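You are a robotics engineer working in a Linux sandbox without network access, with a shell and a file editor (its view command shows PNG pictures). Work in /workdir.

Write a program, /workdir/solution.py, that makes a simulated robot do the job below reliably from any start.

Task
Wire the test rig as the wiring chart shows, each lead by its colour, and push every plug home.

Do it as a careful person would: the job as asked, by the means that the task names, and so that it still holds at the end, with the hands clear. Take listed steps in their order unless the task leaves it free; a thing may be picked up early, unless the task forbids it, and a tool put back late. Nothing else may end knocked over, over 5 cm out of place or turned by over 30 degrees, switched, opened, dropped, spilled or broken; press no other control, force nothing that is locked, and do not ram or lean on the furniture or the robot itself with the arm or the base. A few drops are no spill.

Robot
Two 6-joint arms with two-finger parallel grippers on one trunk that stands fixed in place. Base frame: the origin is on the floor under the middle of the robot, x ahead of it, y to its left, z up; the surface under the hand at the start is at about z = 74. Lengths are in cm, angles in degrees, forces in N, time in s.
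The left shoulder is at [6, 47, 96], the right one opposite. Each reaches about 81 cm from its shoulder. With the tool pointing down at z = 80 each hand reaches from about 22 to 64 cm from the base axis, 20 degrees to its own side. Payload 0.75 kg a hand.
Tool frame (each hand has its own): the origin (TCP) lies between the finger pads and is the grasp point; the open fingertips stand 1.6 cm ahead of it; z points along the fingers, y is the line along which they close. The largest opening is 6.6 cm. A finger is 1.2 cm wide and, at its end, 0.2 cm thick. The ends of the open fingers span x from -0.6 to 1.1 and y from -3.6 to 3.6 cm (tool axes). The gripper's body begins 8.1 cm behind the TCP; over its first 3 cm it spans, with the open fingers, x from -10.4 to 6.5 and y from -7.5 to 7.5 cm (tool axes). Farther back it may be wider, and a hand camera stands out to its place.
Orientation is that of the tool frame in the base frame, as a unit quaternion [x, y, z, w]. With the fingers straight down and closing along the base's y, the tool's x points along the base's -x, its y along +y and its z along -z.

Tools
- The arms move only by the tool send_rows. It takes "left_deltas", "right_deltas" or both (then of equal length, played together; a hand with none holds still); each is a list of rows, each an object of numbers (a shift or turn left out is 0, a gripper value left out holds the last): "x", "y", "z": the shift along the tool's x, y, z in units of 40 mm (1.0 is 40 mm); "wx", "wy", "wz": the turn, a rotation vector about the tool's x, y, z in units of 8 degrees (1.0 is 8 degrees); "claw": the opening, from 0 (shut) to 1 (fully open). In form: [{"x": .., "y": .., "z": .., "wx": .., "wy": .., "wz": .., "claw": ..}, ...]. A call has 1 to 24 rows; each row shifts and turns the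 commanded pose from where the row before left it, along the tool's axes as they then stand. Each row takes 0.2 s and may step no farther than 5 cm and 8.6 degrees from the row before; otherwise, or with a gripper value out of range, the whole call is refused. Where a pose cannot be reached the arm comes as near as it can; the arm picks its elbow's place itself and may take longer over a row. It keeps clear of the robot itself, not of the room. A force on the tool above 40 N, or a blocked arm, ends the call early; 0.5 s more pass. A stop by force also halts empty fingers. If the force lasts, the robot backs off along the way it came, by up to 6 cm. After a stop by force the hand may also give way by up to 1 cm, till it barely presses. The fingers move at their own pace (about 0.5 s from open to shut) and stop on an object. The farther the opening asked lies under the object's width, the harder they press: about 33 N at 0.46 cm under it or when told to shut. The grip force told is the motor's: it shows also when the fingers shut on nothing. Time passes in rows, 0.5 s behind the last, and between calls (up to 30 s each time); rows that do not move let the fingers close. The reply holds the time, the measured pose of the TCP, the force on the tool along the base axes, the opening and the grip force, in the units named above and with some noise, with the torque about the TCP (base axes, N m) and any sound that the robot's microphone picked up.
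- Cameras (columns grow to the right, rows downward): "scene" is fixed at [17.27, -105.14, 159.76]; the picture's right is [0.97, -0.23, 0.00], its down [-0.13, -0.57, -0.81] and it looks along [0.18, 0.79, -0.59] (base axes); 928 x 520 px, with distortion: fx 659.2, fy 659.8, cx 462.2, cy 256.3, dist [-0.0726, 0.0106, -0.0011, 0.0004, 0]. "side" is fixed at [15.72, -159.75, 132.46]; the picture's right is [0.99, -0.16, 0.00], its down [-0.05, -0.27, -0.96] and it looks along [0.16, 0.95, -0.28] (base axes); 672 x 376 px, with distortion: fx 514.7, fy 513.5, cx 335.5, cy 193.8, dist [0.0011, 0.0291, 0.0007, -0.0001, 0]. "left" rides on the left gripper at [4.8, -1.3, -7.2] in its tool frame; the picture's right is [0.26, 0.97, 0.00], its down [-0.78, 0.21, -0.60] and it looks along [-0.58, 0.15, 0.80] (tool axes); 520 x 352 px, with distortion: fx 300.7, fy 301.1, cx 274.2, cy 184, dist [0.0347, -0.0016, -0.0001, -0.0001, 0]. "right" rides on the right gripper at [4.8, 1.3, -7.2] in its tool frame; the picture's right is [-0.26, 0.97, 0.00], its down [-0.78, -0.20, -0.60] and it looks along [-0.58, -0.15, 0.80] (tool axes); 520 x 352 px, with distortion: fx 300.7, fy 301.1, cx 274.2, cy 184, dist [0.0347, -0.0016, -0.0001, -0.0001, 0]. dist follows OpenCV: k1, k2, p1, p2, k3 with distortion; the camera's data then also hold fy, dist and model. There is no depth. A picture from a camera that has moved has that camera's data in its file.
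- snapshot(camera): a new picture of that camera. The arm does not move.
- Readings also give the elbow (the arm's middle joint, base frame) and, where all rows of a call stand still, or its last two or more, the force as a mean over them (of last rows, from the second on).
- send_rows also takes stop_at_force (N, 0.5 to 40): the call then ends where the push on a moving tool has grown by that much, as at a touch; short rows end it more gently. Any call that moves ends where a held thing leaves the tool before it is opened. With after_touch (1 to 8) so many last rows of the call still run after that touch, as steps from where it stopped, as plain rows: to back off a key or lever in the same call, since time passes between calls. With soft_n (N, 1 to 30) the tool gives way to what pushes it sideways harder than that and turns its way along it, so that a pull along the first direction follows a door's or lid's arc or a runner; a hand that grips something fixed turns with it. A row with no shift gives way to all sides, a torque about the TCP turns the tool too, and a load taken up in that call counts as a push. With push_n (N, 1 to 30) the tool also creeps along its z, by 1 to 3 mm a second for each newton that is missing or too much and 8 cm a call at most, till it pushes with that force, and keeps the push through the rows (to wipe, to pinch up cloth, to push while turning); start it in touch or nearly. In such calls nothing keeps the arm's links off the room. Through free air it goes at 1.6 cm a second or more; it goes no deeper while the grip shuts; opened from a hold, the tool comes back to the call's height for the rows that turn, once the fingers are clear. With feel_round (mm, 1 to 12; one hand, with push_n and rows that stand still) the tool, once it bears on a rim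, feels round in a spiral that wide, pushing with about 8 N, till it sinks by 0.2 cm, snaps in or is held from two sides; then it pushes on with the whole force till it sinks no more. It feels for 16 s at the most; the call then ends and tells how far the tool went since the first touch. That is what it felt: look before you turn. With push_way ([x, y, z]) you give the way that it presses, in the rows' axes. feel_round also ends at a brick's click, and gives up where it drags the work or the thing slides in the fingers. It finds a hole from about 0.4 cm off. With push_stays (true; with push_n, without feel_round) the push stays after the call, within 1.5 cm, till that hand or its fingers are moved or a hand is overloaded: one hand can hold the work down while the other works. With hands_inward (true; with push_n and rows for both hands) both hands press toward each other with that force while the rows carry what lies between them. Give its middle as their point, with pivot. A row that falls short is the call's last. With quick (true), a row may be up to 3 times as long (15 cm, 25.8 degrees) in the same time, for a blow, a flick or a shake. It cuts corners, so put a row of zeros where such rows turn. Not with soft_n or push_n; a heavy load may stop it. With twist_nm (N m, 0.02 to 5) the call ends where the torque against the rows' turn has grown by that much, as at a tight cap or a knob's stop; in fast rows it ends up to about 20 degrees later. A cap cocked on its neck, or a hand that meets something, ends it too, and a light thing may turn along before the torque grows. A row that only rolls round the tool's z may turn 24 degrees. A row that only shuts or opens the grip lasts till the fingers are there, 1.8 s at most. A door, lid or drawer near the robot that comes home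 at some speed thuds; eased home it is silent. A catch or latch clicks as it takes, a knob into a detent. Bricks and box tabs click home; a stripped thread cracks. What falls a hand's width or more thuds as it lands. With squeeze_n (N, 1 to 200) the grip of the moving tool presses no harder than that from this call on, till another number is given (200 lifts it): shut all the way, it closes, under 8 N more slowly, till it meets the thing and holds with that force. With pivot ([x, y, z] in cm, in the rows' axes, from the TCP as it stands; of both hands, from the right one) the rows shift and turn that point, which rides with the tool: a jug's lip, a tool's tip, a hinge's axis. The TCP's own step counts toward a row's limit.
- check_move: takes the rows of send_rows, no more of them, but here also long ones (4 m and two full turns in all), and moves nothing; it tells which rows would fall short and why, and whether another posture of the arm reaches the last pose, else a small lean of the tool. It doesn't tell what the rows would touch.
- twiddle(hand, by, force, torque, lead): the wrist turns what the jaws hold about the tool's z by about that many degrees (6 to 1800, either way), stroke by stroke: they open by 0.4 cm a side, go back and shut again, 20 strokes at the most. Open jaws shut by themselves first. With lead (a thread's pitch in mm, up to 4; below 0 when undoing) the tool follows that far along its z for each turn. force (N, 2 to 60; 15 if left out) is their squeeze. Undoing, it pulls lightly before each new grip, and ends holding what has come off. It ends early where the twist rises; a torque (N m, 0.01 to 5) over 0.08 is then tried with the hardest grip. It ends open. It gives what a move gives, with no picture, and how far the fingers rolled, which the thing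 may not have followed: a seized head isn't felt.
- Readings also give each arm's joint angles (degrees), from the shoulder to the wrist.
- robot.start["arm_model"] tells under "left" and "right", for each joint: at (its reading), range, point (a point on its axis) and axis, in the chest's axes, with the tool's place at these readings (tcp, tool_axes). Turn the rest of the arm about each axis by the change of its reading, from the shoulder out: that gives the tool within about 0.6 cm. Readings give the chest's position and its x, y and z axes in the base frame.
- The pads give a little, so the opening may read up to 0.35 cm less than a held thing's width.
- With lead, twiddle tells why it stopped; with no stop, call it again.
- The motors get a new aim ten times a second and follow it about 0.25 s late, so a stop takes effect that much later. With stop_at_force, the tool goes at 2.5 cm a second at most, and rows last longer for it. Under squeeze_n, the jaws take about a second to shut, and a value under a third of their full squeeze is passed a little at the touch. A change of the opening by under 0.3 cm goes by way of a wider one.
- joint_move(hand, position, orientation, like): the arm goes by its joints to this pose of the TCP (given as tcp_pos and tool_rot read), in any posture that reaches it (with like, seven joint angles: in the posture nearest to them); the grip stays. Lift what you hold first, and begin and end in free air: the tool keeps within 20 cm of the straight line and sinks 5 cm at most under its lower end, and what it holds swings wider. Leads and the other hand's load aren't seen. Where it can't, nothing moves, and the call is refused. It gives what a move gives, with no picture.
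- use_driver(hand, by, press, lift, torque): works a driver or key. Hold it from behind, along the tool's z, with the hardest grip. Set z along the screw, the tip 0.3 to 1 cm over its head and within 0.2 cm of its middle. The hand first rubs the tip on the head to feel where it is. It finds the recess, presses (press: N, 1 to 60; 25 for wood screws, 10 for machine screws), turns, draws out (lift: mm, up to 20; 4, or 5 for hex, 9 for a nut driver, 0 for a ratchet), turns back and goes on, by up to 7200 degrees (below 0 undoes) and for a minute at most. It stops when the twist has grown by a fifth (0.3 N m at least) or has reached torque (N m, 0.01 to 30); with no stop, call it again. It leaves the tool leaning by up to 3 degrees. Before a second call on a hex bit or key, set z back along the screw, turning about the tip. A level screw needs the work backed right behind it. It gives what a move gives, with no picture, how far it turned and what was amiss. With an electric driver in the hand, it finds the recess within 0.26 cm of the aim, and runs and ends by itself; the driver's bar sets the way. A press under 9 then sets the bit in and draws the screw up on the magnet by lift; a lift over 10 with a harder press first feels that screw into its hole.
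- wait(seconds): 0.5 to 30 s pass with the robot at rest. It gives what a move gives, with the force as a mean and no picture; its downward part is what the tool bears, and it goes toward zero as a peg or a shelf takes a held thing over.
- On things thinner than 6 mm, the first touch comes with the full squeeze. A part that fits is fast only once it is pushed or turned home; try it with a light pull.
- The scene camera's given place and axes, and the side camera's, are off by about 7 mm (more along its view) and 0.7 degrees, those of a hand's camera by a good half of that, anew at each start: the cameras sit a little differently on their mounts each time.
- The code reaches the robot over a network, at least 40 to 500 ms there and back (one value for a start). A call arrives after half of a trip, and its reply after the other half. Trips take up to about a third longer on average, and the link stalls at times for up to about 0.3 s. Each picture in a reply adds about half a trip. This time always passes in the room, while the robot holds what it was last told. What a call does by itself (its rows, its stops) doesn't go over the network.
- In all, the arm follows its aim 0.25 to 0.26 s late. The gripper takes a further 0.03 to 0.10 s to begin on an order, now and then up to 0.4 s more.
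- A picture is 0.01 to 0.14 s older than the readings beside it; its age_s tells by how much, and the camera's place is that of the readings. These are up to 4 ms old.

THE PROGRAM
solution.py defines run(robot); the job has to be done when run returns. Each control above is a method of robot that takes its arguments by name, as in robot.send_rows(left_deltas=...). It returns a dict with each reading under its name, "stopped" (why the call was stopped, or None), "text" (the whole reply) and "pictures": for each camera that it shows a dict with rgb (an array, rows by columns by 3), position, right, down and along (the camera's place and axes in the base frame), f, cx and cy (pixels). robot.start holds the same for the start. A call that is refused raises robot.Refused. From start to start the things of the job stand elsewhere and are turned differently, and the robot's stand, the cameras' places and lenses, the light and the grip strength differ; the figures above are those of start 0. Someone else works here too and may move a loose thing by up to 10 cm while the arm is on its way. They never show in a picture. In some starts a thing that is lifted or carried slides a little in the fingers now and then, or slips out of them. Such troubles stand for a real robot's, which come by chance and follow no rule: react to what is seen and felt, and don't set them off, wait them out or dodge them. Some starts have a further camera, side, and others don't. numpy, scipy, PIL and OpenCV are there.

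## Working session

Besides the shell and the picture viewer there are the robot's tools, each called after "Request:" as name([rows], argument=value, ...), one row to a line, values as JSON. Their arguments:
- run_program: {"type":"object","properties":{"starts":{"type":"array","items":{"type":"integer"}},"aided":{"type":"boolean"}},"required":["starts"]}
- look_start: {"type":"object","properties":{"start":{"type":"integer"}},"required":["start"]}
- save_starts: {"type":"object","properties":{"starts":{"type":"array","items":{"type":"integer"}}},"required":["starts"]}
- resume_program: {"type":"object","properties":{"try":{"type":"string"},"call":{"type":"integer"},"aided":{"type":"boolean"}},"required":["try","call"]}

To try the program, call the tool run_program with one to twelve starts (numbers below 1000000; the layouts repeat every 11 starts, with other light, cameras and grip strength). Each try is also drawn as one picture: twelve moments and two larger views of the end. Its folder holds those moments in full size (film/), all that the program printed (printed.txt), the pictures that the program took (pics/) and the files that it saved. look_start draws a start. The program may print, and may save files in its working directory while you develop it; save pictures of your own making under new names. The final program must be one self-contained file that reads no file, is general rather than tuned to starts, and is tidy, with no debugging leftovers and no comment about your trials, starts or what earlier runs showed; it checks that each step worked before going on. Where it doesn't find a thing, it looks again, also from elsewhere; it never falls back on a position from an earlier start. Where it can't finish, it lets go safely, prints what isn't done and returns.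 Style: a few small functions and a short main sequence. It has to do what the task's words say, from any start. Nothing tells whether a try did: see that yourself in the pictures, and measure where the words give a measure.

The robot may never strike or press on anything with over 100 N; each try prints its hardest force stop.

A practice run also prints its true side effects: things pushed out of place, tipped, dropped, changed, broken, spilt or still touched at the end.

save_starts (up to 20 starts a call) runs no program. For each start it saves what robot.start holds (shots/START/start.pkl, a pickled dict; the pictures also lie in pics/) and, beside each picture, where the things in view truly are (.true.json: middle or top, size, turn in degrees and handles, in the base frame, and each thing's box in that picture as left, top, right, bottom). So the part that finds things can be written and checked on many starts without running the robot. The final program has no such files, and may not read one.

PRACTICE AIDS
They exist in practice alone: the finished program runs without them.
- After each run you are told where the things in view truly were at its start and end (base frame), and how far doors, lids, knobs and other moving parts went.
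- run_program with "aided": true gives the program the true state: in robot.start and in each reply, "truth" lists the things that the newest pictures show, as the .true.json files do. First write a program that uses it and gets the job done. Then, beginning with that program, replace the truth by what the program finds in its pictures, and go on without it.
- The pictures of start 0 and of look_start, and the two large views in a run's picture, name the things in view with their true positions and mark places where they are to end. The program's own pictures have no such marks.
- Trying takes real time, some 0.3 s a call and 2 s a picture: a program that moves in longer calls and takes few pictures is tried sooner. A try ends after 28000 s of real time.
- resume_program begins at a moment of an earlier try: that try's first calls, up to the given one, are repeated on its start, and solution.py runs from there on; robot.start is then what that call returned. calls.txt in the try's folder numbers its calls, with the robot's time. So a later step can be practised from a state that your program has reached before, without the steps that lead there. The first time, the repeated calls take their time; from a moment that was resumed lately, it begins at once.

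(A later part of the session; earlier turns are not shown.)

```bash
cd /workdir && cat src/b2_plugs.py
```

```text
# ---------------------------------------------------------------- colours

def table_points(view):
    """Where each pixel's ray meets the table, roughly; rays that miss it give far points."""
    rows, columns = np.indices(view.clear.shape)
    lens = view.picture
    rays = np.dstack([(columns - lens["cx"]) / lens["f"], (rows - lens["cy"]) / lens["f"], np.ones(rows.shape)])
    rays = rays @ view.pose[:3, :3].T
    return view.pose[:3, 3] - rays * view.pose[2, 3] / np.minimum(rays[..., 2:], -1e-3)


def hue_maps(balanced):
    """How much each pixel of a white-balanced image looks like each hue (0 to 1), and how vivid it is."""
    hue = cv2.cvtColor(balanced.astype(np.float32), cv2.COLOR_RGB2HSV)[..., 0]
    vivid = np.ptp(balanced, axis=2) / (balanced.max(2) + 0.15)
    maps = {}
    for colour, centre in HUES.items():
        off = abs((hue - centre + 180) % 360 - 180)
        width = 13 if centre < 90 else 26
        maps[colour] = np.clip(vivid / 0.5, 0, 1) * np.clip((width - off) / 5 + 0.5, 0, 1)
    return maps, vivid


def colour_maps(view):
    """For each lead's colour, how much each pixel looks like it (0 to 1)."""
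    floor = table_points(view)
    rgb, grey = view.rgb, view.rgb.mean(2)
    plain = (floor[..., 0] < -0.5) & (floor[..., 0] > -32) & (view.clear > 0)
    plain &= (np.ptp(rgb, axis=2) < 0.3 * grey) & (grey > 60)
    table = np.median(rgb[plain], axis=0) if plain.sum() > 500 else np.full(3, 150.0)
    maps, vivid = hue_maps(rgb / table)
    small = cv2.resize(np.where(plain, grey, table.mean()).astype(np.uint8), None, fx=0.25, fy=0.25)
    around = cv2.resize(cv2.medianBlur(small, 25), grey.shape[::-1]).astype(np.float32)
    bright = np.clip((grey - around) / np.minimum(0.3 * around, 0.8 * (256 - around)), 0, 1)
    maps["white"] = bright * np.clip((0.25 - vivid) / 0.08, 0, 1)
    return {colour: values.astype(np.float32) for colour, values in maps.items()}


# ---------------------------------------------------------------- the chart

CHART_PITCH, CHART_RIM, CHART_GAP, CHART_BLOCK, CHART_SCALE = 2.23, 0.5, 0.2, 6.55, 4


def chart_pattern():
    """A picture of the chart's row of devices, and the column of each socket's plug symbol in it."""
    card, strips, columns = (215, 210, 200), [], []
    for *_, colour, kinds in DEVICES:
        strips.append(np.tile(card, (round(100 * CHART_GAP), 1)))
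        left = sum(map(len, strips)) / 100 + CHART_RIM
        columns += [left + CHART_PITCH * (i + 0.5) for i in range(len(kinds))]
        strips.append(np.tile(colour, (round(100 * (CHART_PITCH * len(kinds) + 2 * CHART_RIM)), 1)))
    row = np.concatenate(strips + [np.tile(card, (100, 1))]).astype(np.float32)
    pattern = np.tile(row, (round(CHART_SCALE * CHART_BLOCK) + 4, 1, 1))
    pattern[:2] = pattern[-2:] = card
    size = round(CHART_SCALE * len(row) / 100), len(pattern)
    return cv2.resize(pattern, size, interpolation=cv2.INTER_AREA), np.array(columns)


def find_chart(view):
    """The frame of the chart's row of devices: at its upper left corner, with y to the left and z up."""
    pattern, _ = chart_pattern()
    left, up = np.meshgrid(np.arange(38, -38, -1 / CHART_SCALE), np.arange(33, 13, -1 / CHART_SCALE))
    plane = np.dstack([0 * left, left, up])
    image = np.where(view.clear[..., None] > 0, view.rgb, view.rgb.mean((0, 1)))
    best = (0.45, None)
    for distance in np.arange(7, 20):
        for yaw in np.arange(-16, 17, 2):
            card = shift(distance) @ turn("z", yaw) @ turn("y", 30)
            scores = cv2.matchTemplate(sample(image, view.project(carry(card, plane))), pattern, cv2.TM_CCOEFF_NORMED)
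            if scores.max() > best[0]:
                corner = plane[np.unravel_index(scores.argmax(), scores.shape)]
                best = scores.max(), card @ shift(*corner + np.array([0, 0.5, -1.5]) / CHART_SCALE)
    return best[1]


def symbol_colours(view):
    """The colour of each socket's plug symbol on the chart, or None where this view doesn't show it."""
    chart = find_chart(view)
    if chart is None:
        return [None] * len(SOCKETS)
    columns = chart_pattern()[1]
    symbols = view.project(carry(chart, [[(0, -column, dz - CHART_BLOCK) for dz in (-0.4, 0, 0.4)] for column in columns]))
    paper = view.project(carry(chart, [(0, -column - 1.1, -CHART_BLOCK - 1.6) for column in columns]))
    if not view.sees(paper).any():
        return [None] * len(SOCKETS)
    balanced = sample(view.rgb, symbols) / np.median(sample(view.rgb, paper[view.sees(paper)]), axis=0)
    maps, vivid = hue_maps(balanced)
    maps["white"] = (vivid < 0.2) & (balanced.mean(2) > 0.7)
    scores = np.array([maps[colour].mean(1) for colour in COLOURS]).T
    return [COLOURS[row.argmax()] if row.max() > 0.5 and seen.all() else None
            for row, seen in zip(scores, view.sees(symbols))]


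# ---------------------------------------------------------------- the plugs

Plug = namedtuple("Plug", "colour kind pose quality view")


def body_corners(kind, inset=0.0):
    make = MAKES[kind]
    half = np.array([BODY, make.width, make.height]) / 2 - inset
    return half * (np.indices((2, 2, 2)).reshape(3, 8).T * 2 - 1)


def seated(socket, gap=0.0, above=0.0):
    """The pose of a plug that is home in a socket, or so far before and above that."""
    return shift(-BODY / 2 - gap, socket.y, SOCKET_Z + above)


def beside_body(points, eye, kind, margin=0.08):
    """Whether an eye sees these points beside a plug's body, all given in the plug's frame."""
    sight = points[:, None] + np.linspace(-4, 4, 41)[:, None] * unit(eye - points)[:, None]
    return ~(abs(sight) < body_corners(kind).max(0) + margin).all(2).any(1)


def plug_outline(frame, kind):
    """The silhouette of a plug's rounded body and its strain relief, for a pose in the camera's axes."""
    eye = np.linalg.inv(frame)[:3, 3]
    corners = body_corners(kind, ROUNDING)
    in_camera = carry(frame, corners)
    flat = (in_camera[:, :2] / in_camera[:, 2:]).astype(np.float32)
    hull = corners[cv2.convexHull(flat * 100, returnPoints=False)[:, 0]]
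    rows = []
    for start, end in zip(hull, np.roll(hull, -1, 0)):
        out = unit(np.cross(end - start, start - eye))
        out *= np.sign(out @ start)
        count = int(np.linalg.norm(end - start) / 0.2) + 1
        rows += [(point + ROUNDING * out, end - start, out) for point in np.linspace(start, end, count)]
    rows = np.array(rows)
    tail = np.c_[-BODY / 2 - np.linspace(0.2, 2.0, 8), np.zeros((8, 2))]
    from_tail = np.linalg.norm(np.cross(tail - eye, unit(rows[:, :1] - eye)), axis=2).min(1)
    out = unit(np.cross((1, 0, 0), eye))
    relief = np.array([((-BODY / 2 - back, 0, 0) + way * out * (0.42 - 0.15 * back), (1, 0, 0), way * out)
                       for back in np.linspace(0.45, 0.9, 3) * RELIEF for way in (1, -1)])
    rows = np.concatenate([rows[from_tail > 0.5], relief[beside_body(relief[:, 0], eye, kind)]])
    return Outline(*rows.transpose(1, 0, 2), -np.ones((len(rows), 1)), np.ones(len(rows)))


class Tint:
    """A view as it shows one lead's colour; what other leads cover counts as hidden."""

    def __init__(self, view, colour, kind):
        self.view, self.colour, self.kind = copy(view), colour, kind
        others = np.max([values for other, values in view.maps.items() if other not in (colour, "white")], axis=0)
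        self.likeness = view.maps[colour]
        self.view.clear = view.clear * (others < 0.7)
        self.edges = 100 * (np.log(view.rgb.mean(2) + 20) * 2 if colour == "white" else self.likeness)

    def share(self, pixels):
        """How much of the colour these pixels show, along their last axis; hidden ones count as doubtful."""
        seen = self.view.sees(pixels)
        return ((sample(self.likeness, pixels) * seen).sum(-1) + 0.25) / (seen.sum(-1) + 0.5)

    def fit(self, guess, covariance, reach):
        """Refines a plug's pose in the camera's axes."""
        return fit_outline(self.view, self.edges, guess, lambda frame: plug_outline(frame, self.kind), covariance,
                           (reach, reach * 0.6, 3, 2))

    def filled(self, frame):
        """How well the colour fills the body of a plug, given in the camera's axes."""
        return self.share(self.view.pixels(frame, plug_probes(self.kind)[0]))

    def solid(self, frame):
        """The same for close views, where white plugs are too large to stand out from their surroundings."""
        return 1.0 if self.colour == "white" else self.filled(frame)

    def trailing(self, frame):
        """How well the colour goes on behind a plug, given in the camera's axes."""
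        tail = np.array([(-BODY / 2 - back, side, 0) for back in np.linspace(0.3, 1.9, 9) for side in (-0.1, 0.1)])
        return self.share(self.view.pixels(frame, tail[beside_body(tail, np.linalg.inv(frame)[:3, 3], self.kind)]))


def plug_probes(kind):
    """Points on a plug's body, on its tail, off its ends and along each of its sides."""
    make = MAKES[kind]
    side, top = make.width / 2, make.height / 2
    body = [(x, y, top - 0.1) for x in np.linspace(-1.15, 1.15, 6) for y in np.linspace(-1, 1, 3) * (side - 0.22)]
    tail = [(-BODY / 2 - back, 0, -0.05 * back) for back in (0.5, 0.8, 1.1, 1.5, 2.0, 2.5)]
    ends = [(x, y, top) for x in (1.8, 2.3) for y in (-0.4, 0.4)] + [(x, y, 0) for x in (-2.2, -2.7) for y in (-0.7, 0.7)]
    sides = [[(x, y, 0) for x in np.linspace(-1.4, 1.4, 4)] for y in (-side - 0.7, side + 0.7)]
    return [np.array(points) for points in (body, tail, ends, *sides)]


def guess_plugs(tint, spot):
    """Lying poses near a spot that explain a colour well, each with how well it does."""
    offsets = np.linspace(-1.2, 1.2, 11)
    yaw, x, y = grid(np.arange(0, 360, 8), offsets + spot[0], offsets + spot[1]).T
    turns = Rotation.from_euler("z", yaw[:, None], degrees=True).as_matrix()
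    places = np.c_[x, y, np.full(len(x), MAKES[tint.kind].height / 2)]
    pixels = [tint.view.project(probes @ turns.transpose(0, 2, 1) + places[:, None]) for probes in plug_probes(tint.kind)]
    body, tail, ends, *sides = map(tint.share, pixels)
    score = body + 0.5 * tail - 0.6 * ends - 0.5 * np.min(sides, 0) - 0.1 * np.max(sides, 0)
    score += 0.3 * (tint.view.sees(pixels[0]).mean(1) - 1)
    apart = np.linalg.norm(places - places[score.argmax()], axis=1) > 1.1
    return [(pose(turns[best], places[best]), score[best]) for best in (score.argmax(), (score * apart).argmax())]


def thick_spots(tint):
    """Places on the table where a colour is wider than a cable."""
    view, cell = tint.view, 0.125
    eye = view.pose[:3, 3]
    radius = min(1.8 * eye[2], 40)
    x, y = np.meshgrid(np.arange(eye[0] - radius / 2, min(eye[0] + radius, 0), cell),
                       np.arange(eye[1] - radius, eye[1] + radius, cell))
    cells = np.dstack([x, y, np.full(x.shape, 0.65)])
    shown = sample(tint.likeness * view.clear, view.project(cells), cv2.BORDER_CONSTANT) > 0.5
    shown &= np.hypot(x - eye[0], y - eye[1]) < radius
    mask = cv2.morphologyEx(shown.astype(np.uint8), cv2.MORPH_CLOSE, np.ones((3, 3), np.uint8))
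    depth = cv2.distanceTransform(np.pad(mask, 1), cv2.DIST_L2, 5)[1:-1, 1:-1] * cell
    depth, spots = cv2.GaussianBlur(depth, (0, 0), 1.0), []
    while depth.max() > 0.38 and len(spots) < 8:
        spots.append(cells[np.unravel_index(depth.argmax(), depth.shape)])
        depth[np.hypot(x - spots[-1][0], y - spots[-1][1]) < 1.4] = 0
    return spots


def likelihood(tint, fit):
    """How well a fitted plug matches the picture (0 to 1); a side that touches its twin shows no edge."""
    outline = plug_outline(fit.pose, tint.kind)
    shown = tint.view.sees(tint.view.pixels(fit.pose, outline.points))
    merged = sample(tint.likeness, tint.view.pixels(fit.pose, outline.points + 0.25 * outline.outward)) > 0.6
    edges = min(fit.share / (1 - min(0.7 * (merged & shown).sum() / max(shown.sum(), 1), 0.25)), 1)
    return edges * min(shown.mean() / 0.8, 1)


def lying_plug(tint, guess):
    """The pose and quality of a plug that lies about here, turned round if its cable leaves by the other end."""
    view = tint.view
    reach = max(4, 100 / np.linalg.norm(guess[:3, 3] - view.pose[:3, 3]))
    fit = tint.fit(np.linalg.solve(view.pose, guess), spread((3, 2, 8), (0.4, 0.4, 0.06)), reach)
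    ends = fit.pose, fit.pose @ turn("z", 180)
    trailing = [tint.trailing(end) for end in ends]
    if trailing[1] > trailing[0]:
        fit = tint.fit(ends[1], spread((3, 2, 5), (0.3, 0.3, 0.06)), 4)
    return view.pose @ fit.pose, likelihood(tint, fit) * tint.filled(fit.pose) * min(0.5 + np.ptp(trailing), 1)


def shapes(kind):
    """The ways that a kind of plug can lie and look, each with its likelihood."""
    return [(shape, 1.0 if shape == kind else 0.85) for shape in MAKES if shape.startswith(kind)]


def find_plugs(view, colour, kind, least):
    """The plugs of one colour that lie on the table in this view, the clearest first."""
    if view.pose[0, 3] > -1:
        return []
    tint, guesses, fitted, plugs = Tint(view, colour, kind), [], [], []
    scored = [each for spot in thick_spots(tint) for each in guess_plugs(tint, spot)]
    for guess, score in sorted(scored, key=lambda each: -each[1]):
        if score > 0.6 and guess[0, 3] < -0.6 and all(distance(guess, other) > 0.8 for other in guesses):
            guesses.append(guess)
    for shape, weight in shapes(kind):
        tint = Tint(view, colour, shape)
        for guess in guesses:
            found, quality = lying_plug(tint, shift(z=MAKES[shape].height / 2 - guess[2, 3]) @ guess)
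            fitted.append(Plug(colour, kind, found, weight * quality, view))
    for plug in sorted(fitted, key=lambda each: -each.quality):
        if plug.quality > least and not any(overlap(plug, other) for other in plugs):
            plugs.append(plug)
    return plugs


def overlap(plug, other):
    x, y, _ = abs(np.linalg.solve(plug.pose, other.pose)[:3, 3])
    return x < BODY - 0.3 and y < 0.8 * MAKES[plug.kind].width


def plug_in_depth(view, plug):
    """The true pose of a plug that was taken to lie on the table, from a second view; None if that doesn't show it."""
    sight = plug.view.pose[:3, 3] - plug.pose[:3, 3]
    flat = shift(*plug.pose[:3, 3]) @ turn("z", heading(plug.pose))
    best = (0.4, None)
    for shape, weight in shapes(plug.kind):
        tint = Tint(view, plug.colour, shape)
        for height, pitch in [(0, 0), *grid(np.arange(0.4, 3.7, 0.5), (0, 20, -20))]:
            guess = np.linalg.solve(view.pose, shift(*sight * height / sight[2]) @ flat @ turn("y", pitch))
            fit = tint.fit(guess, spread((12, 10, 8), 0.25) if height else spread((4, 4, 6), (0.25, 0.25, 0.06)), 7)
            quality = weight * likelihood(tint, fit) * tint.solid(fit.pose) * (0.8 if height else 1)
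            if quality > best[0]:
                best = quality, view.pose @ fit.pose
    note("depth", best[0], best[1] is not None and step_between(flat, best[1]) * (57, 57, 57, 1, 1, 1))
    return best[1]


def held_plug(view, plug, expected):
    """The pose in the camera's axes of a plug between the fingers, which may have slid or tipped there."""
    tint = Tint(view, plug.colour, plug.kind)
    best = (0.35, expected)
    for along, up, pitch in [(0, 0, 0), (0.5, 0, 0), (-0.5, 0, 0), (0, -0.4, 0), (0, 0, 15), (0, 0, -15)]:
        guess = expected @ shift(along, 0, up) @ turn("y", pitch)
        fit = tint.fit(guess, spread((1, 4, 1), (0.25, 0.04, 0.15)), 9)
        quality = fit.share * tint.solid(fit.pose) * (0.9 if along or up or pitch else 1)
        if quality > best[0]:
            best = quality, fit.pose
    note("held", best[0])
    return best[1]


def socket_gap(view, socket, colour):
    """How far a plug stands out of its socket: infinite if it is gone, None if this view doesn't tell."""
    tint, home = Tint(view, colour, socket.kind), np.linalg.solve(view.pose, seated(socket))
    hole = view.project([(0, socket.y + y, SOCKET_Z + z) for y in (-0.1, 0.1) for z in (-0.1, 0.1)])
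    sight = unit(np.linalg.inv(home)[:3, 3])
    if not tint.view.sees(hole).all() or home[2, 3] > 27 or sight[0] > -0.25 or sight[2] < 0.25:
        return None
    plate = view.project([(0, socket.y + y, SOCKET_Z + 0.9) for y in (-1.15, 1.15)])
    if tint.share(hole) < 0.3 and sample(view.rgb, hole).mean() < 0.6 * sample(view.rgb, plate).mean():
        return np.inf
    if home[2, 3] > 22 or not view.sees(view.pixels(home, body_corners(socket.kind))).all():
        return None
    fits = [tint.fit(home @ shift(-gap), spread((1.5, 4, 4), (0.3, 0.1, 0.03)), 6) for gap in (0, 0.6)]
    fit = fits[0] if fits[0].agreeing > 0.9 * fits[1].agreeing else fits[1]
    front = carry(view.pose @ fit.pose, (BODY / 2, 0, 0))
    note("seat", socket.name, fit.agreeing, fit.share, tint.filled(fit.pose), front - (0, socket.y, SOCKET_Z), heading(view.pose @ fit.pose), home[2, 3])
    return -front[0] - 0.08 * (colour == "white") if fit.share > 0.5 and fit.agreeing >= 15 else None
```

```bash
cd /workdir && cat src/c_arm.py
```

```text
# ---------------------------------------------------------------- the arms

JOINTS = [0, 1, 3, 4, 5, 6]
# How far a joint's command leads it when it moves, and how far each N cm of load bends it.
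FRICTION_PLAY = np.radians([0.17, 0.8, 0.5, 0.1, 0.15, 0.1])
SOFTNESS = np.radians(0.01) / np.array([1.4, 5.0, 4.0, 1.5, 3.0, 1.0])
# What a hand has to learn: its joints' offsets, its camera's mount and where the rig stands.
CALIBRATION_SPREAD = np.r_[np.radians([1.2, 0.8, 0.6, 4.0, 1.8, 2.5]), np.radians([0.35] * 3), [0.35] * 3,
                           np.radians([0.15, 0.15, 2.0]), 4.0, 4.0, 0.25]
VIEW_SLACK = spread(0.08, 0.03)
FULL_OPENING, TRAVEL_HEIGHT = 6.6, 9.0


class Mishap(Exception):
    """A step didn't work out."""


class Arm:
    """One arm, moved in the rig's frame and corrected by what its camera sees."""

    def __init__(self, robot, side):
        self.robot, self.side = robot, side
        self.sign = 1 if side == "left" else -1
        model = robot.start["arm_model"][side]
        chest = pose(np.array(robot.start["chest axes"]).T, robot.start["chest position"])
        self.pivots = carry(chest, model["point"])[JOINTS]
        self.axes = unit(np.array(model["axis"])[JOINTS]) @ chest[:3, :3].T
        self.rest = np.radians(model["at"])[JOINTS]
        self.limits = np.radians(model["range"])[JOINTS]
        self.rest_pose = chest @ pose(Rotation.from_matrix(np.array(model["tool_axes"]).T).as_matrix(), model["tcp"])
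        self.read(robot.start)
        self.lead, self.strain, self.told, self.pops = np.zeros(6), np.zeros(6), None, 0
        camera = View(robot.start["pictures"][side], self.joints, self.opening).reported
        self.mount = np.linalg.solve(self.reported, camera)
        self.forget()

    def forget(self):
        self.calibration = np.zeros(18)
        self.covariance = np.diag(CALIBRATION_SPREAD ** 2)
        self.rig_guess = shift(54, 4, TABLE_Z)

    def read(self, reply):
        side = self.side
        self.reply = reply
        self.reported = pose(Rotation.from_quat(reply[side + "_tool_rot"]).as_matrix(), reply[side + "_tcp_pos"])
        self.joints = np.radians(reply[side + "_joint angles"])[JOINTS]
        self.opening = reply[side + "_gripper_width"]
        self.force = np.array(reply[side + "_force"])

    # Kinematics

    def chain(self, joints):
        """The tool's pose in the base frame, and how each joint turns and shifts it along its own axes."""
        frame, pivots, axes = np.eye(4), [], []
        for pivot, axis, angle in zip(self.pivots, self.axes, joints - self.rest):
            pivots.append(carry(frame, pivot))
            axes.append(frame[:3, :3] @ axis)
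            rotation = cv2.Rodrigues(axis * angle)[0]
            frame = frame @ pose(rotation, pivot - rotation @ pivot)
        tool, axes = frame @ self.rest_pose, np.array(axes)
        return tool, np.c_[axes @ tool[:3, :3], np.cross(axes, tool[:3, 3] - pivots) @ tool[:3, :3]].T

    def correction(self, joints, calibration):
        """Takes a pose as reported at these joint readings to the true one in the rig's frame."""
        rig = self.rig_guess @ nudge(calibration[12:])
        return np.linalg.solve(rig, self.chain(joints + calibration[:6])[0]) @ np.linalg.inv(self.chain(joints)[0])

    @property
    def tool(self):
        return self.correction(self.joints, self.calibration) @ self.reported

    @property
    def shoulder(self):
        return carry(np.linalg.inv(self.rig_guess @ nudge(self.calibration[12:])), self.pivots[1])

    def tool_in_camera(self, calibration=None):
        calibration = self.calibration if calibration is None else calibration
        return np.linalg.inv(self.mount @ nudge(calibration[6:12]))

    def camera(self, view, calibration):
        return self.correction(view.joints, calibration) @ view.reported @ nudge(calibration[6:12])

    def solve(self, target):
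        """The joint readings for a true tool pose, elbow up; one that is too far off is drawn nearer."""
        goal = self.rig_guess @ nudge(self.calibration[12:]) @ target
        wrist = carry(goal, np.linalg.solve(self.rest_pose, np.r_[self.pivots[4], 1])[:3])
        shoulder, elbow, rest_wrist = self.pivots[[1, 2, 4]]
        upper, fore = np.linalg.norm(elbow - shoulder), np.linalg.norm(rest_wrist - elbow)

        def posture(point):
            dx, dy, dz = point - shoulder
            length = np.sqrt(dx * dx + dy * dy + dz * dz)
            lift = np.arccos(np.clip((upper ** 2 + length ** 2 - fore ** 2) / (2 * upper * length), -1, 1))
            bend = np.arccos(np.clip((upper ** 2 + fore ** 2 - length ** 2) / (2 * upper * fore), -1, 1))
            return np.array([-self.sign * np.arctan2(dy, dx), -np.arcsin(dz / length) - lift, bend * -1])

        excess = unit(wrist - shoulder) * max(np.linalg.norm(wrist - shoulder) - (upper + fore - 0.8), 0)
        goal, wrist = shift(*-excess) @ goal, wrist - excess
        joints = np.r_[self.rest[:3] + posture(wrist) - posture(rest_wrist), 0, 0, 0]
        basis = self.rest_pose[:3, :3]
        straight = self.chain(joints)[0][:3, :3]
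        roll, pitch = self.chain(joints)[1][:3, 3], self.chain(joints)[1][:3, 4]
        frame = np.c_[pitch, np.cross(roll, pitch), roll]
        angles = Rotation.from_matrix(frame.T @ straight.T @ goal[:3, :3] @ frame).as_euler("ZXZ")
        joints[3:] = angles * (1, 1, np.sign(self.chain(joints)[1][:3, 5] @ roll))
        for _ in range(3):
            tool, slope = self.chain(joints)
            joints += np.linalg.solve(slope.T @ slope + 1e-4 * np.eye(6), slope.T @ step_between(tool, goal))
        return joints - self.calibration[:6]

    def margin(self, target):
        """How far a pose stays from the joints' ends, a stretched elbow and a straight wrist, in degrees."""
        joints = self.solve(target)
        room = np.minimum(joints - self.limits[:, 0], self.limits[:, 1] - joints).min()
        return min(np.degrees(room), np.degrees(joints[2]) - 25, np.degrees(joints[4]) - 10)

    # Motion

    def send(self, rows):
        for first in range(0, len(rows), 24):
            try:
                self.read(self.robot.send_rows(**{self.side + "_deltas": rows[first:first + 24]}))
            except self.robot.Refused as refusal:
                raise Mishap(refusal) from refusal
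            self.pops += self.heard("pop")
            if self.reply["stopped"]:
                self.lead, self.strain = np.zeros(6), np.zeros(6)
                raise Mishap(self.reply["stopped"])

    def move(self, *targets, pace=3.0, claw=None, push=0.0):
        """Goes straight through true tool poses, taking up each joint's friction as it reverses.

        On the last leg the joints are wound up so as to push squarely towards the rig, by so many N.
        A tool that is pushing goes on from where it was told to be.
        """
        start, joints = self.told if self.strain.any() else (self.tool, self.solve(self.tool))
        aims, strain = [joints + self.lead + self.strain], self.strain
        for target in targets:
            line = straight_line(start, target, pace)
            for count, point in enumerate(line, 1):
                change = self.solve(point) - joints
                change[(change * self.lead <= 0) & (abs(change) < np.radians(0.12))] = 0
                lead = np.where(change != 0, np.sign(change) * FRICTION_PLAY, self.lead)
                if len(aims) == 1 and abs(lead - self.lead).max() > np.radians(0.3):
                    aims.append(joints + lead + strain)
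                joints, self.lead = joints + change, lead
                if target is targets[-1]:
                    load = self.chain(joints + self.calibration[:6])[1][3:].T @ (push * target[0, :3])
                    self.strain = strain * (1 - count / len(line)) + SOFTNESS * load * count / len(line)
                aims.append(joints + lead + self.strain)
            start = target
        self.told = start, joints
        commands = [self.chain(aim)[0] for aim in aims]
        rows = [row for pair in zip(commands, commands[1:]) for row in rows_for(step_between(*pair))]
        if claw is not None:
            rows[0]["claw"] = claw / FULL_OPENING
        self.send(rows)

    def travel(self, target, height=TRAVEL_HEIGHT, **options):
        """Goes to a pose by way of free air, above the plugs and back from the rig."""
        ends = self.tool, target
        raised = [shift(min(-6.5 - end[0, 3], 0), 0, max(height - end[2, 3], 0)) @ end for end in ends]
        self.move(*(raised if distance(*ends) > 4 else []), target, pace=4, **options)

    def grip(self, opening):
        self.send([{"claw": float(np.clip(opening / FULL_OPENING, 0, 1))}])

    def heard(self, sound):
        return sound in self.reply["text"].partition("heard")[2]

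    # Looking

    def picture(self):
        view = View(self.robot.snapshot(camera=self.side)["pictures"][self.side], self.joints, self.opening)
        view.pose = self.camera(view, self.calibration)
        return view

    def learn(self, predict, measured, information):
        """Updates the calibration from a measured pose that predict() derives from it."""
        start = estimate = self.calibration
        for _ in range(3):
            slope = derivative(lambda trial: step_between(measured, predict(trial)), estimate)
            error = step_between(measured, predict(estimate)) + slope @ (start - estimate)
            doubt = slope @ self.covariance @ slope.T + np.linalg.inv(information + 1e-4 * np.eye(6))
            gain = self.covariance @ slope.T @ np.linalg.inv(doubt)
            estimate = start - gain @ error
        self.calibration, self.covariance = estimate, self.covariance - gain @ slope @ self.covariance

    def learn_mount(self, views):
        """Finds how the camera sits from the outline of the open fingers."""
        view = View(views[0].picture, views[0].joints, views[0].opening)
        backdrop = np.percentile([other.rgb.mean(2) for other in views], 75, axis=0)
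        image = (100 * np.log(backdrop + 60)).astype(np.float32)
        outline = finger_outline(view.opening)
        fit = fit_outline(view, image, self.tool_in_camera(), lambda _: outline, spread(0.35, 0.5),
                          (30, 24, 16, 10, 6, 3, 3))
        if fit.share > 0.6:
            self.learn(self.tool_in_camera, fit.pose, fit.information)
        return fit.share > 0.6

    def register(self, view):
        """Matches the rig's sockets in a view, learns from it and places the view; tells whether it did."""
        def predict(calibration):
            return np.linalg.inv(self.camera(view, calibration))

        guess = predict(self.calibration)
        view.pose = np.linalg.inv(guess)
        slope = derivative(lambda trial: step_between(guess, predict(trial)), self.calibration)
        lever = derivative(lambda step: step_between(guess, nudge(step) @ guess), np.zeros(6))
        slack = lever @ VIEW_SLACK @ lever.T
        covariance = slope @ self.covariance @ slope.T + slack
        seen = RIG.points[view.sees(view.project(RIG.points))]
        if len(seen) < 30:
            return False
        wander = derivative(lambda step: view.pixels(guess @ nudge(step), seen), np.zeros(6))
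        doubt = np.sqrt(np.median(np.einsum("nij,jk,nik->n", wander, covariance, wander)))
        for widening, least_points, least_share in ((1, 30, 0.5), (8, 60, 0.75)):
            allowed = widening ** 2 * covariance
            starts = [guess] if widening * doubt < 3 else rig_guesses(view, guess, allowed, int(min(3 * widening * doubt, 200)))
            fits = [fit_outline(view, view.rgb, start, lambda _: RIG, allowed, (7, 4, 3, 2)) for start in starts]
            fit = max(fits, key=lambda each: each.agreeing)
            note("reg", widening, round(doubt, 1), fit.agreeing, round(fit.share, 2), np.round(view.pose[:3, 3] - np.linalg.inv(fit.pose)[:3, 3], 2), quiet=fit.share > 0.6 and widening == 1)
            if fit.agreeing >= least_points and fit.share >= least_share:
                self.learn(predict, fit.pose, np.linalg.inv(np.linalg.inv(fit.information + 1e-4 * np.eye(6)) + slack))
                view.pose = self.camera(view, self.calibration)
                return True
            if doubt > 3:
                break
        return False

    def past_fingers(self, view):
        return view.without(self.tool_in_camera(), finger_solids(view.opening))


def rows_for(step):
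    """Rows of send_rows for one step of the commanded pose."""
    count = int(max(np.linalg.norm(step[3:]) / 4.6, np.degrees(np.linalg.norm(step[:3])) / 8.2)) + 1
    part = step / count
    values = np.r_[np.degrees(part[:3]) / 8, part[3:] / 4]
    return [dict(zip(("wx", "wy", "wz", "x", "y", "z"), map(float, values))) for _ in range(count)]
```

```bash
cd /workdir && sed -n 1,400p src/d_job.py
```

```text
# ---------------------------------------------------------------- what is known

class Job:
    """The wiring, the sockets that are done, and where the loose plugs were last seen."""

    def __init__(self, robot):
        self.arms = [Arm(robot, "left"), Arm(robot, "right")]
        self.wiring, self.done, self.gaps, self.plugs, self.views, self.fresh = {}, set(), {}, [], [], []
        self.setbacks, self.parked, self.last_seen, self.least_quality = Counter(), set(), {}, 0.42

    def sockets(self, colour):
        return [socket for socket, wanted in self.wiring.items() if wanted == colour]

    def open_sockets(self, colour=None):
        return [socket for socket, wanted in self.wiring.items() if socket not in self.done and colour in (None, wanted)]

    def anchors(self, colour):
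        return [seated(socket) for socket in self.sockets(colour) if socket in self.done]

    def loose(self, colour):
        return [plug for plug in self.plugs if plug.colour == colour]

    def unseen(self):
        """The open sockets of leads that have a plug unaccounted for."""
        return [socket for socket in self.open_sockets()
                if len(self.loose(self.wiring[socket])) < len(self.open_sockets(self.wiring[socket]))]

    def forget(self, plug):
        self.last_seen[plug.colour] = plug.pose
        self.plugs = [other for other in self.plugs if other is not plug]

    def disturb(self):
        """Notes that a hand is about to touch the leads, so that what was measured no longer counts."""
        self.gaps, self.fresh = {}, []

    def park(self, arm):
        if arm not in self.parked:
            arm.travel(tool_pose((-24, 38 * arm.sign, 22)))
            self.parked.add(arm)

    def go(self, arm, target, opening=FULL_OPENING):
        """Takes an empty hand somewhere, with the other out of its way."""
        for other in self.arms:
            if other is not arm:
                self.park(other)
        self.parked.discard(arm)
        arm.travel(target, claw=opening)

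    def glance(self, arm):
        """Takes a picture and refines the arm's calibration; gives it whole, and without fingers and seated plugs."""
        picture = arm.picture()
        picture.maps = colour_maps(arm.past_fingers(picture))
        seats = [carry(seated(socket), plug_hull(socket.kind)) for socket in self.done]
        view = arm.past_fingers(picture).without(np.linalg.inv(picture.pose), seats)
        arm.register(view)
        picture.pose = view.pose
        return picture, view

    def look(self, arm):
        """Notes how the seated plugs sit and where the loose ones lie."""
        picture, view = self.glance(arm)
        self.views = [view] + self.views[:19]
        for socket in list(self.done):
            gap = socket_gap(arm.past_fingers(picture), socket, self.wiring[socket])
            if gap == np.inf:
                print(f"The plug has come out of {socket.name}")
                note("GONE", socket.name)
                self.done.discard(socket)
                self.last_seen[self.wiring[socket]] = seated(socket, 3)
            elif gap is not None:
                self.gaps[socket] = gap
        for colour, kind in {self.wiring[socket]: socket.kind for socket in self.open_sockets()}.items():
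            self.remember(view, colour, find_plugs(view, colour, kind, self.least_quality))
        return view

    def remember(self, view, colour, found):
        kept = [old for old in self.loose(colour) if all(distance(old.pose, new.pose) > 2.2 for new in found)
                and not shows_well(view, carry(old.pose, plug_hull(old.kind))).all()]
        self.last_seen.update((colour, old.pose) for old in self.loose(colour)
                              if all(distance(old.pose, other.pose) > 2.2 for other in found + kept))
        ranked = sorted(found + kept, key=lambda plug: -plug.quality - 0.25 * (plug.view is view))
        self.plugs = [plug for plug in self.plugs if plug.colour != colour] + ranked[:len(self.open_sockets(colour))]

    def colours_at(self, points):
        """How much each point looks like each lead's colour, in the newest view that shows it."""
        found, wanted = np.full((len(COLOURS), *points.shape[:-1]), 0.2), np.ones(points.shape[:-1], bool)
        for view in self.views:
            shown = wanted & shows_well(view, points)
            found[:, shown] = colours_in(view, points[shown])
            wanted &= ~shown
            if not wanted.any():
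                break
        return found


def plug_hull(kind):
    return np.r_[body_corners(kind), grid([-BODY / 2 - RELIEF], (-0.3, 0.3), (-0.3, 0.3))]


def shows_well(view, points):
    sight = view.pose[:3, 3] - points
    return view.sees(view.project(points)) & (np.hypot(sight[..., 0], sight[..., 1]) < 1.1 * sight[..., 2])


def colours_in(view, points):
    pixels = view.project(points)
    return np.array([sample(view.maps[colour], pixels) for colour in COLOURS])


def trace_cable(job, plug):
    """Follows a plug's cable; gives its length from the plug's middle, its frame and any lead that covers it there."""
    own, bends, ahead = COLOURS.index(plug.colour), np.linspace(-24, 24, 9), np.array([0.5, 1.0, 1.5, 2.0])
    point, yaw, trail = carry(plug.pose, (-1.8, 0, 0)), heading(plug.pose), []
    for length in np.arange(2.3, 22, 0.5):
        ways = np.radians(yaw + bends)
        probes = point - ahead[:, None] * np.c_[np.cos(ways), np.sin(ways), np.full(9, 0.15)][:, None]
        probes[..., 2] = np.maximum(probes[..., 2], 0.25)
        shown = job.colours_at(probes)
        score = np.maximum(shown[own], 0.5 * shown.max(0)).mean(1) - 0.003 * abs(bends)
        best = score.argmax()
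        beside = point + np.outer((-0.8, 0.8), (-np.sin(ways[best]), np.cos(ways[best]), 0))
        if score[best] < 0.3 or (length > 3 and job.colours_at(beside)[own].min() > 0.6):
            break
        point, yaw, here = probes[best, 0], yaw + bends[best], shown[:, best, 0]
        cover = COLOURS[here.argmax()] if here.max() > 0.5 > here[own] else None
        trail.append((length, shift(*point[:2]) @ turn("z", yaw - bends[best] / 2), cover))
    return trail


# ---------------------------------------------------------------- getting to know the place

def calibrate(job, arm):
    """Lets a hand learn its errors from its own fingers and from the rig's sockets."""
    for lean in (0, 8, -8):
        arm.forget()
        pictures = []
        for x, y, z, yaw, tilt in ((-16, 15, 12, -10, 20), (-13, 21, 9, -10, 28), (-16, 28, 12, 10, 12), (-13, 34, 9, 10, 16)):
            job.go(arm, tool_pose((x, y * arm.sign, z), yaw, tilt + lean))
            pictures.append(arm.picture())
        mounted = arm.learn_mount(pictures)
        if sum(arm.register(arm.past_fingers(picture)) for picture in pictures) >= 3 and mounted:
            return
    raise Mishap(f"the {arm.side} hand's camera doesn't make out the rig")


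def read_chart(job):
    """Reads the colour for each socket from the chart, from more places until it makes sense."""
    votes = {socket: Counter() for socket in SOCKETS}
    for arm in reversed(job.arms):
        for yaw in (-15, 0, -30):
            job.go(arm, tool_pose((-16, 6 * arm.sign, 24), yaw * arm.sign, 66))
            for socket, colour in zip(SOCKETS, symbol_colours(arm.past_fingers(arm.picture()))):
                votes[socket].update([colour] if colour else [])
            wiring = {socket: max(tally, key=tally.get) for socket, tally in votes.items() if tally}
            pairs = Counter((colour, socket.kind) for socket, colour in wiring.items())
            note("chart", list(wiring.values()))
            if len(wiring) == len(SOCKETS) and set(pairs.values()) == {2} and len(pairs) == len(set(wiring.values())):
                return wiring
    raise Mishap("the wiring chart can't be read")


def survey(job, limit, turned=0):
    """Looks over the table, where missing plugs are likeliest first, until all loose plugs are known."""
    posts = [(arm, x, y * arm.sign) for arm in job.arms for x in (-14, -24) for y in (8, 24, 40)]
    for _ in range(limit):
        likely = [job.last_seen.get(job.wiring[socket], seated(socket, 5)) for socket in job.unseen()]
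        if not likely or not posts:
            break
        post = min(posts, key=lambda each: min(distance(shift(each[1] + 5, each[2]), place) for place in likely)
                   + 12 * (each[0] in job.parked))
        posts.remove(post)
        arm, x, y = post
        job.go(arm, tool_pose((x, y, 17), turned - 10 * arm.sign, 0))
        job.look(arm)
    note("survey", " ".join("%s(%.0f,%.0f,%d)" % (p.colour[:2], *p.pose[:2, 3], heading(p.pose)) + "?" * int(p.quality < 0.6) for p in job.plugs), "missing", len(job.unseen()))


# ---------------------------------------------------------------- grips

# A grip's place along the lead, the tool's lean, and whether the hand faces the plug's nose.
Grip = namedtuple("Grip", "along tilt facing")
TILTS = (16, 12, 21, 26, 31, 35, 39, 42)
HOVER, SPARE = 4.0, 1.1
HAND = np.array([(x, y, -8.1) for x, half in ((-10.4, 2.5), (-2.5, 7.5), (2.5, 7.5), (6.5, 3.5)) for y in (-half, 0, half)])


def on_cable(grip):
    return grip.along < -BODY / 2


def footing(plug):
    """The frame of a plug's underside; one that lies nearly flat is taken to lie on the table."""
    x, y, z = plug.pose[:3, 3] - (0, 0, MAKES[plug.kind].height / 2)
    if z < 0.3 and abs(dip(plug.pose)) < 7:
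        return shift(x, y) @ turn("z", heading(plug.pose))
    middle = shift(*plug.pose[:3, 3]) @ turn("z", heading(plug.pose)) @ turn("y", dip(plug.pose))
    return shift(z=max(0.2 - z, 0)) @ middle @ shift(z=-MAKES[plug.kind].height / 2)


def grasp_pose(foot, grip, above=0.0):
    """The tool's pose with the fingertips on both sides of a lead, just over its underside."""
    sine, cosine = np.sin(np.radians(grip.tilt)), np.cos(np.radians(grip.tilt))
    height = TIP_Z * cosine + TIP_BACK * sine + (0.0 if on_cable(grip) else 0.22)
    stance = shift(z=above) @ foot @ shift(grip.along) @ turn("z", 180 * grip.facing)
    return stance @ tool_pose((0.3 * cosine - 1.45 * sine, 0, height), 0, grip.tilt)


def usual_hold(kind, grip):
    """A plug's pose in the tool's frame after an exact grasp."""
    return np.linalg.solve(grasp_pose(np.eye(4), grip), shift(z=MAKES[kind].height / 2))


def fits(job, arm, tool, opening):
    """Whether the arm reaches a pose, with its hand clear of the table, the devices and the plugs in them."""
    x, y, z = carry(tool, np.concatenate([HAND, *finger_solids(opening)])).T
    for _, middle, width, height, _, _ in DEVICES:
        if ((x > -0.15) & (abs(y - middle) < width / 2 + 1) & (z < height + 1.4)).any():
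            return False
    for socket in job.done:
        if ((x > -BODY - RELIEF - 0.3) & (abs(y - socket.y) < 1.3) & (abs(z - SOCKET_Z) < 1.3)).any():
            return False
    return z.min() > -0.2 and abs(heading(tool @ turn("y", 180))) < 150 and arm.margin(tool) > 3


def can_grasp(job, arm, foot, kind, grip):
    return all(fits(job, arm, grasp_pose(foot, grip, above), MAKES[kind].width + SPARE) for above in (0, HOVER))


def can_insert(job, arm, socket, hold):
    return arm.sign * socket.y > -13 and fits(job, arm, seated(socket, -0.2) @ np.linalg.inv(hold), MAKES[socket.kind].width)


def nearer_first(job, y):
    return sorted(job.arms, key=lambda arm: -arm.sign * y)


def direct_grip(job, foot, socket, along):
    """An arm and a grip that can take a plug from this place right into the socket, or None."""
    for tilt in TILTS:
        grip = Grip(along, tilt, False)
        for arm in nearer_first(job, foot[1, 3] + socket.y):
            if can_insert(job, arm, socket, usual_hold(socket.kind, grip)) and can_grasp(job, arm, foot, socket.kind, grip):
                return arm, grip
    return None


def any_grip(job, foot, kind, along):
    """An arm and a grip that can at least pick a lead up, to lay it down better, or None."""
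    for facing in (False, True):
        for tilt in (2, 10, 18, 26) if along < -BODY / 2 else (16, 8, 26, 34):
            for arm in nearer_first(job, foot[1, 3]):
                if can_grasp(job, arm, foot, kind, Grip(along, tilt, facing)):
                    return arm, Grip(along, tilt, facing)
    return None


def strays(plug, points, views):
    """For each colour, which of these points show it, other than on the plug itself and as far as the views agree."""
    least = np.array([0.4 if colour == "white" else 0.6 for colour in COLOURS])[:, None]
    shown = (colours_in(views[0], points) > least) & views[0].sees(views[0].project(points))
    for view in views[1:]:
        shown[:len(HUES)] &= (colours_in(view, points)[:len(HUES)] > 0.3) | ~view.sees(view.project(points))
    into_plug = np.linalg.inv(plug.pose)
    eye, points = carry(into_plug, views[0].pose[:3, 3]), carry(into_plug, points)
    shown[COLOURS.index(plug.colour)] &= beside_body(points, eye, plug.kind, 0.2)
    shown[-1] &= beside_body(points - (1.5, 0, 0), eye - (1.5, 0, 0), plug.kind, 0) | (points[:, 0] < 0.6)
    return shown


def crowding(plug, foot, along, views):
    """How much of other leads is where the fingers come down, and between them."""
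    make, loose = MAKES[plug.kind], along < -BODY / 2
    side = (CABLE_WIDTH if loose else make.width) / 2
    landing = grid(along + np.linspace(-0.66, 0.66, 5), np.outer((1, -1), side + np.array([0.25, 0.5, 0.8])), (0.2, 1.1, 2.0))
    if loose:
        between = grid(along + np.arange(-pull_back(along) - 1, 1.3, 0.4), (-0.3, 0.3), (0.3, 1.3))
    else:
        between = grid(along + np.linspace(-0.7, 0.7, 5), side * np.array([-0.7, 0, 0.7]), make.height + np.array([0.2, 1.0]))
    shown = strays(plug, carry(foot, np.r_[landing, between]), views)
    own = shown[COLOURS.index(plug.colour)]
    own &= np.r_[(abs(landing[:, 1]) > 0.65) & (landing[:, 2] < 0.5 + (not loose)), np.zeros(len(between), bool)]
    weights = np.r_[np.where(abs(landing[:, 1]) > side + 0.7, 0.3, 1), np.ones(len(between))]
    top = carry(foot, grid(along + np.linspace(-0.6, 0.6, 5), side * np.array([-0.5, 0, 0.5]), [make.height]))
    hidden = 0 if loose or plug.colour == "white" else (colours_in(views[0], top)[COLOURS.index(plug.colour)] < 0.25).sum()
    return weights @ shown.any(0) + weights @ own + 0.7 * hidden


def blocked(job, plug, foot, along):
    """Whether a finger would come down on another loose plug."""
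    side = (CABLE_WIDTH if along < -BODY / 2 else MAKES[plug.kind].width) / 2 + SPARE / 2 + 0.15
    tips = carry(foot, grid(along + np.array([-0.5, 0, 0.5]), (-side, side), [0.6]))
    return any((abs(carry(np.linalg.inv(other.pose), tips)) < body_corners(other.kind).max(0) + (0.1, 0.1, 1)).all(1).any()
               for other in job.plugs if other is not plug)


def nose_covered(plug):
    make = MAKES[plug.kind]
    points = grid(np.arange(0.4, BODY / 2 + make.nose, 0.25), (-0.95, -0.3, 0.3, 0.95), (0.6, 1.4))
    return strays(plug, carry(plug.pose, points), [plug.view]).any(0).sum() > 2


def pull_back(along):
    """How far a cable that is gripped there is drawn back before it is lifted."""
    return min(1 - along, 6.0)


def lift_height(along):
    return 2.5 - 0.6 * along


# ---------------------------------------------------------------- planning

# A clean grip takes no other cable along; a direct one takes the plug right into its socket.
Plan = namedtuple("Plan", "cost plug socket foot arm grip clean direct")


def socket_for(job, plug):
    """The plug's socket; the two ends of a lead keep their order from left to right."""
    sockets = job.open_sockets(plug.colour)
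    ends = [other.pose[1, 3] for other in job.loose(plug.colour)]
    if len(ends) < 2:
        return min(sockets, key=lambda socket: abs(socket.y - plug.pose[1, 3]))
    return sockets[0] if plug.pose[1, 3] >= np.mean(ends) else sockets[-1]


def hooking(job, plug, strands):
    """The harm in taking a plug over the cables of these sockets, when its own cable lies under them."""
    goal, (left, right) = socket_for(job, plug).y, job.sockets(plug.colour)
    beyond = [abs(goal - strand.y) for strand in strands if (plug.pose[1, 3] - strand.y) * (goal - strand.y) < 0]
    return 0.1 * max(beyond, default=0) * (1 + (left.y - right.y) / 15)


def final_loop(job, colour):
    """Roughly where a lead will lie once it is plugged in, as a closed outline."""
    left, right = job.sockets(colour)
    middle, half = np.array([-BODY - RELIEF, (left.y + right.y) / 2]), (left.y - right.y) / 2
    bight = np.mean([carry(plug.pose, (-15, 0, 0))[:2] for plug in job.loose(colour)], axis=0)
    way = unit(unit(bight - middle) - (0.7, 0)) * 0.9 * np.sqrt(max(CABLE_LENGTH ** 2 / 4 - half ** 2, 1))
    angles = np.linspace(0, np.pi, 15)[:, None]
    loop = middle + np.cos(angles) * (0, half) + np.sin(angles) * way
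    return np.r_[[(10, left.y)], loop, [(10, right.y)]].astype(np.float32)


def burying(job, colour, later):
    """The harm that a lead, once plugged in, does to the plugs of a later one."""
    harm, loop = 0.0, final_loop(job, colour)
    for plug in job.loose(later):
        inside = cv2.pointPolygonTest(loop, tuple(map(float, plug.pose[:2, 3])), True)
        harm += np.interp(abs(inside), (1.5, 4.5), (1.5, 0))
        harm += np.interp(inside, (-2, 2), (0, 1)) * (0.3 + hooking(job, plug, job.sockets(colour)))
    return harm


def regrets(job):
    """For each lead, the harm of the best order that begins with it."""
    colours = sorted({plug.colour for plug in job.plugs})
    harm = {pair: burying(job, *pair) for pair in permutations(colours, 2)}
    best = {first: min(sum(harm[pair] for pair in combinations((first, *rest), 2))
                       for rest in permutations(set(colours) - {first})) for first in colours}
    return {colour: total - min(best.values()) for colour, total in best.items()}


def holds_to_try(job, plug, views):
    """Places to grip a plug or its cable, each with its cost and whether it is clean, the cheapest first."""
    trail, anchors = trace_cable(job, plug), job.anchors(plug.colour)
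    places = [(extra, footing(plug), along) for along, extra in ((-0.4, 0), (-0.8, 0.3), (0.1, 0.3), (0.5, 0.7))]
    places += [(2.4 + 0.06 * length, frame @ shift(length), -length) for length, frame, _ in trail[2:-3] if length < 17
               and all(10 < distance(shift(z=lift_height(-length)) @ frame, anchor) < CABLE_LENGTH - length for anchor in anchors)]
    holds = []
    for cost, foot, along in places:
        covers = {cover for length, _, cover in trail if length > -along}
        cost += sum(hooking(job, plug, set(job.sockets(cover)) & job.done) for cover in covers - {None})
        cost += job.setbacks[plug.colour, round(along / 3)] + 3 * blocked(job, plug, foot, along)
        crowd = crowding(plug, foot, along, views)
        clean = crowd < 2.5 + 2 * job.setbacks[plug.colour]
        cost += 6 * crowd / (crowd + 5) if along < -BODY / 2 else min(0.3 * crowd, 0.6 + 0.04 * crowd)
        holds.append((cost, along, foot, clean))
    return sorted(holds, key=lambda hold: hold[0])


def plan_for(job, plug, views):
    """The best way to get on with a plug, or None."""
    socket, best = socket_for(job, plug), None
    for cost, along, foot, clean in holds_to_try(job, plug, views):
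        if best and cost > best.cost:
            break
        direct = direct_grip(job, foot, socket, along) if clean and along > -BODY / 2 else None
        way = direct or any_grip(job, foot, plug.kind, along)
        cost += 0.8 * (not direct and along > -BODY / 2)
        if way and (not best or cost < best.cost):
            best = Plan(cost, plug, socket, foot, *way, clean, bool(direct))
    return best


def best_plan(job):
    """The plug to go on with: a lead that is begun is finished first, and none is buried without need."""
    regret, choices = regrets(job), []
    for plug in job.plugs:
```

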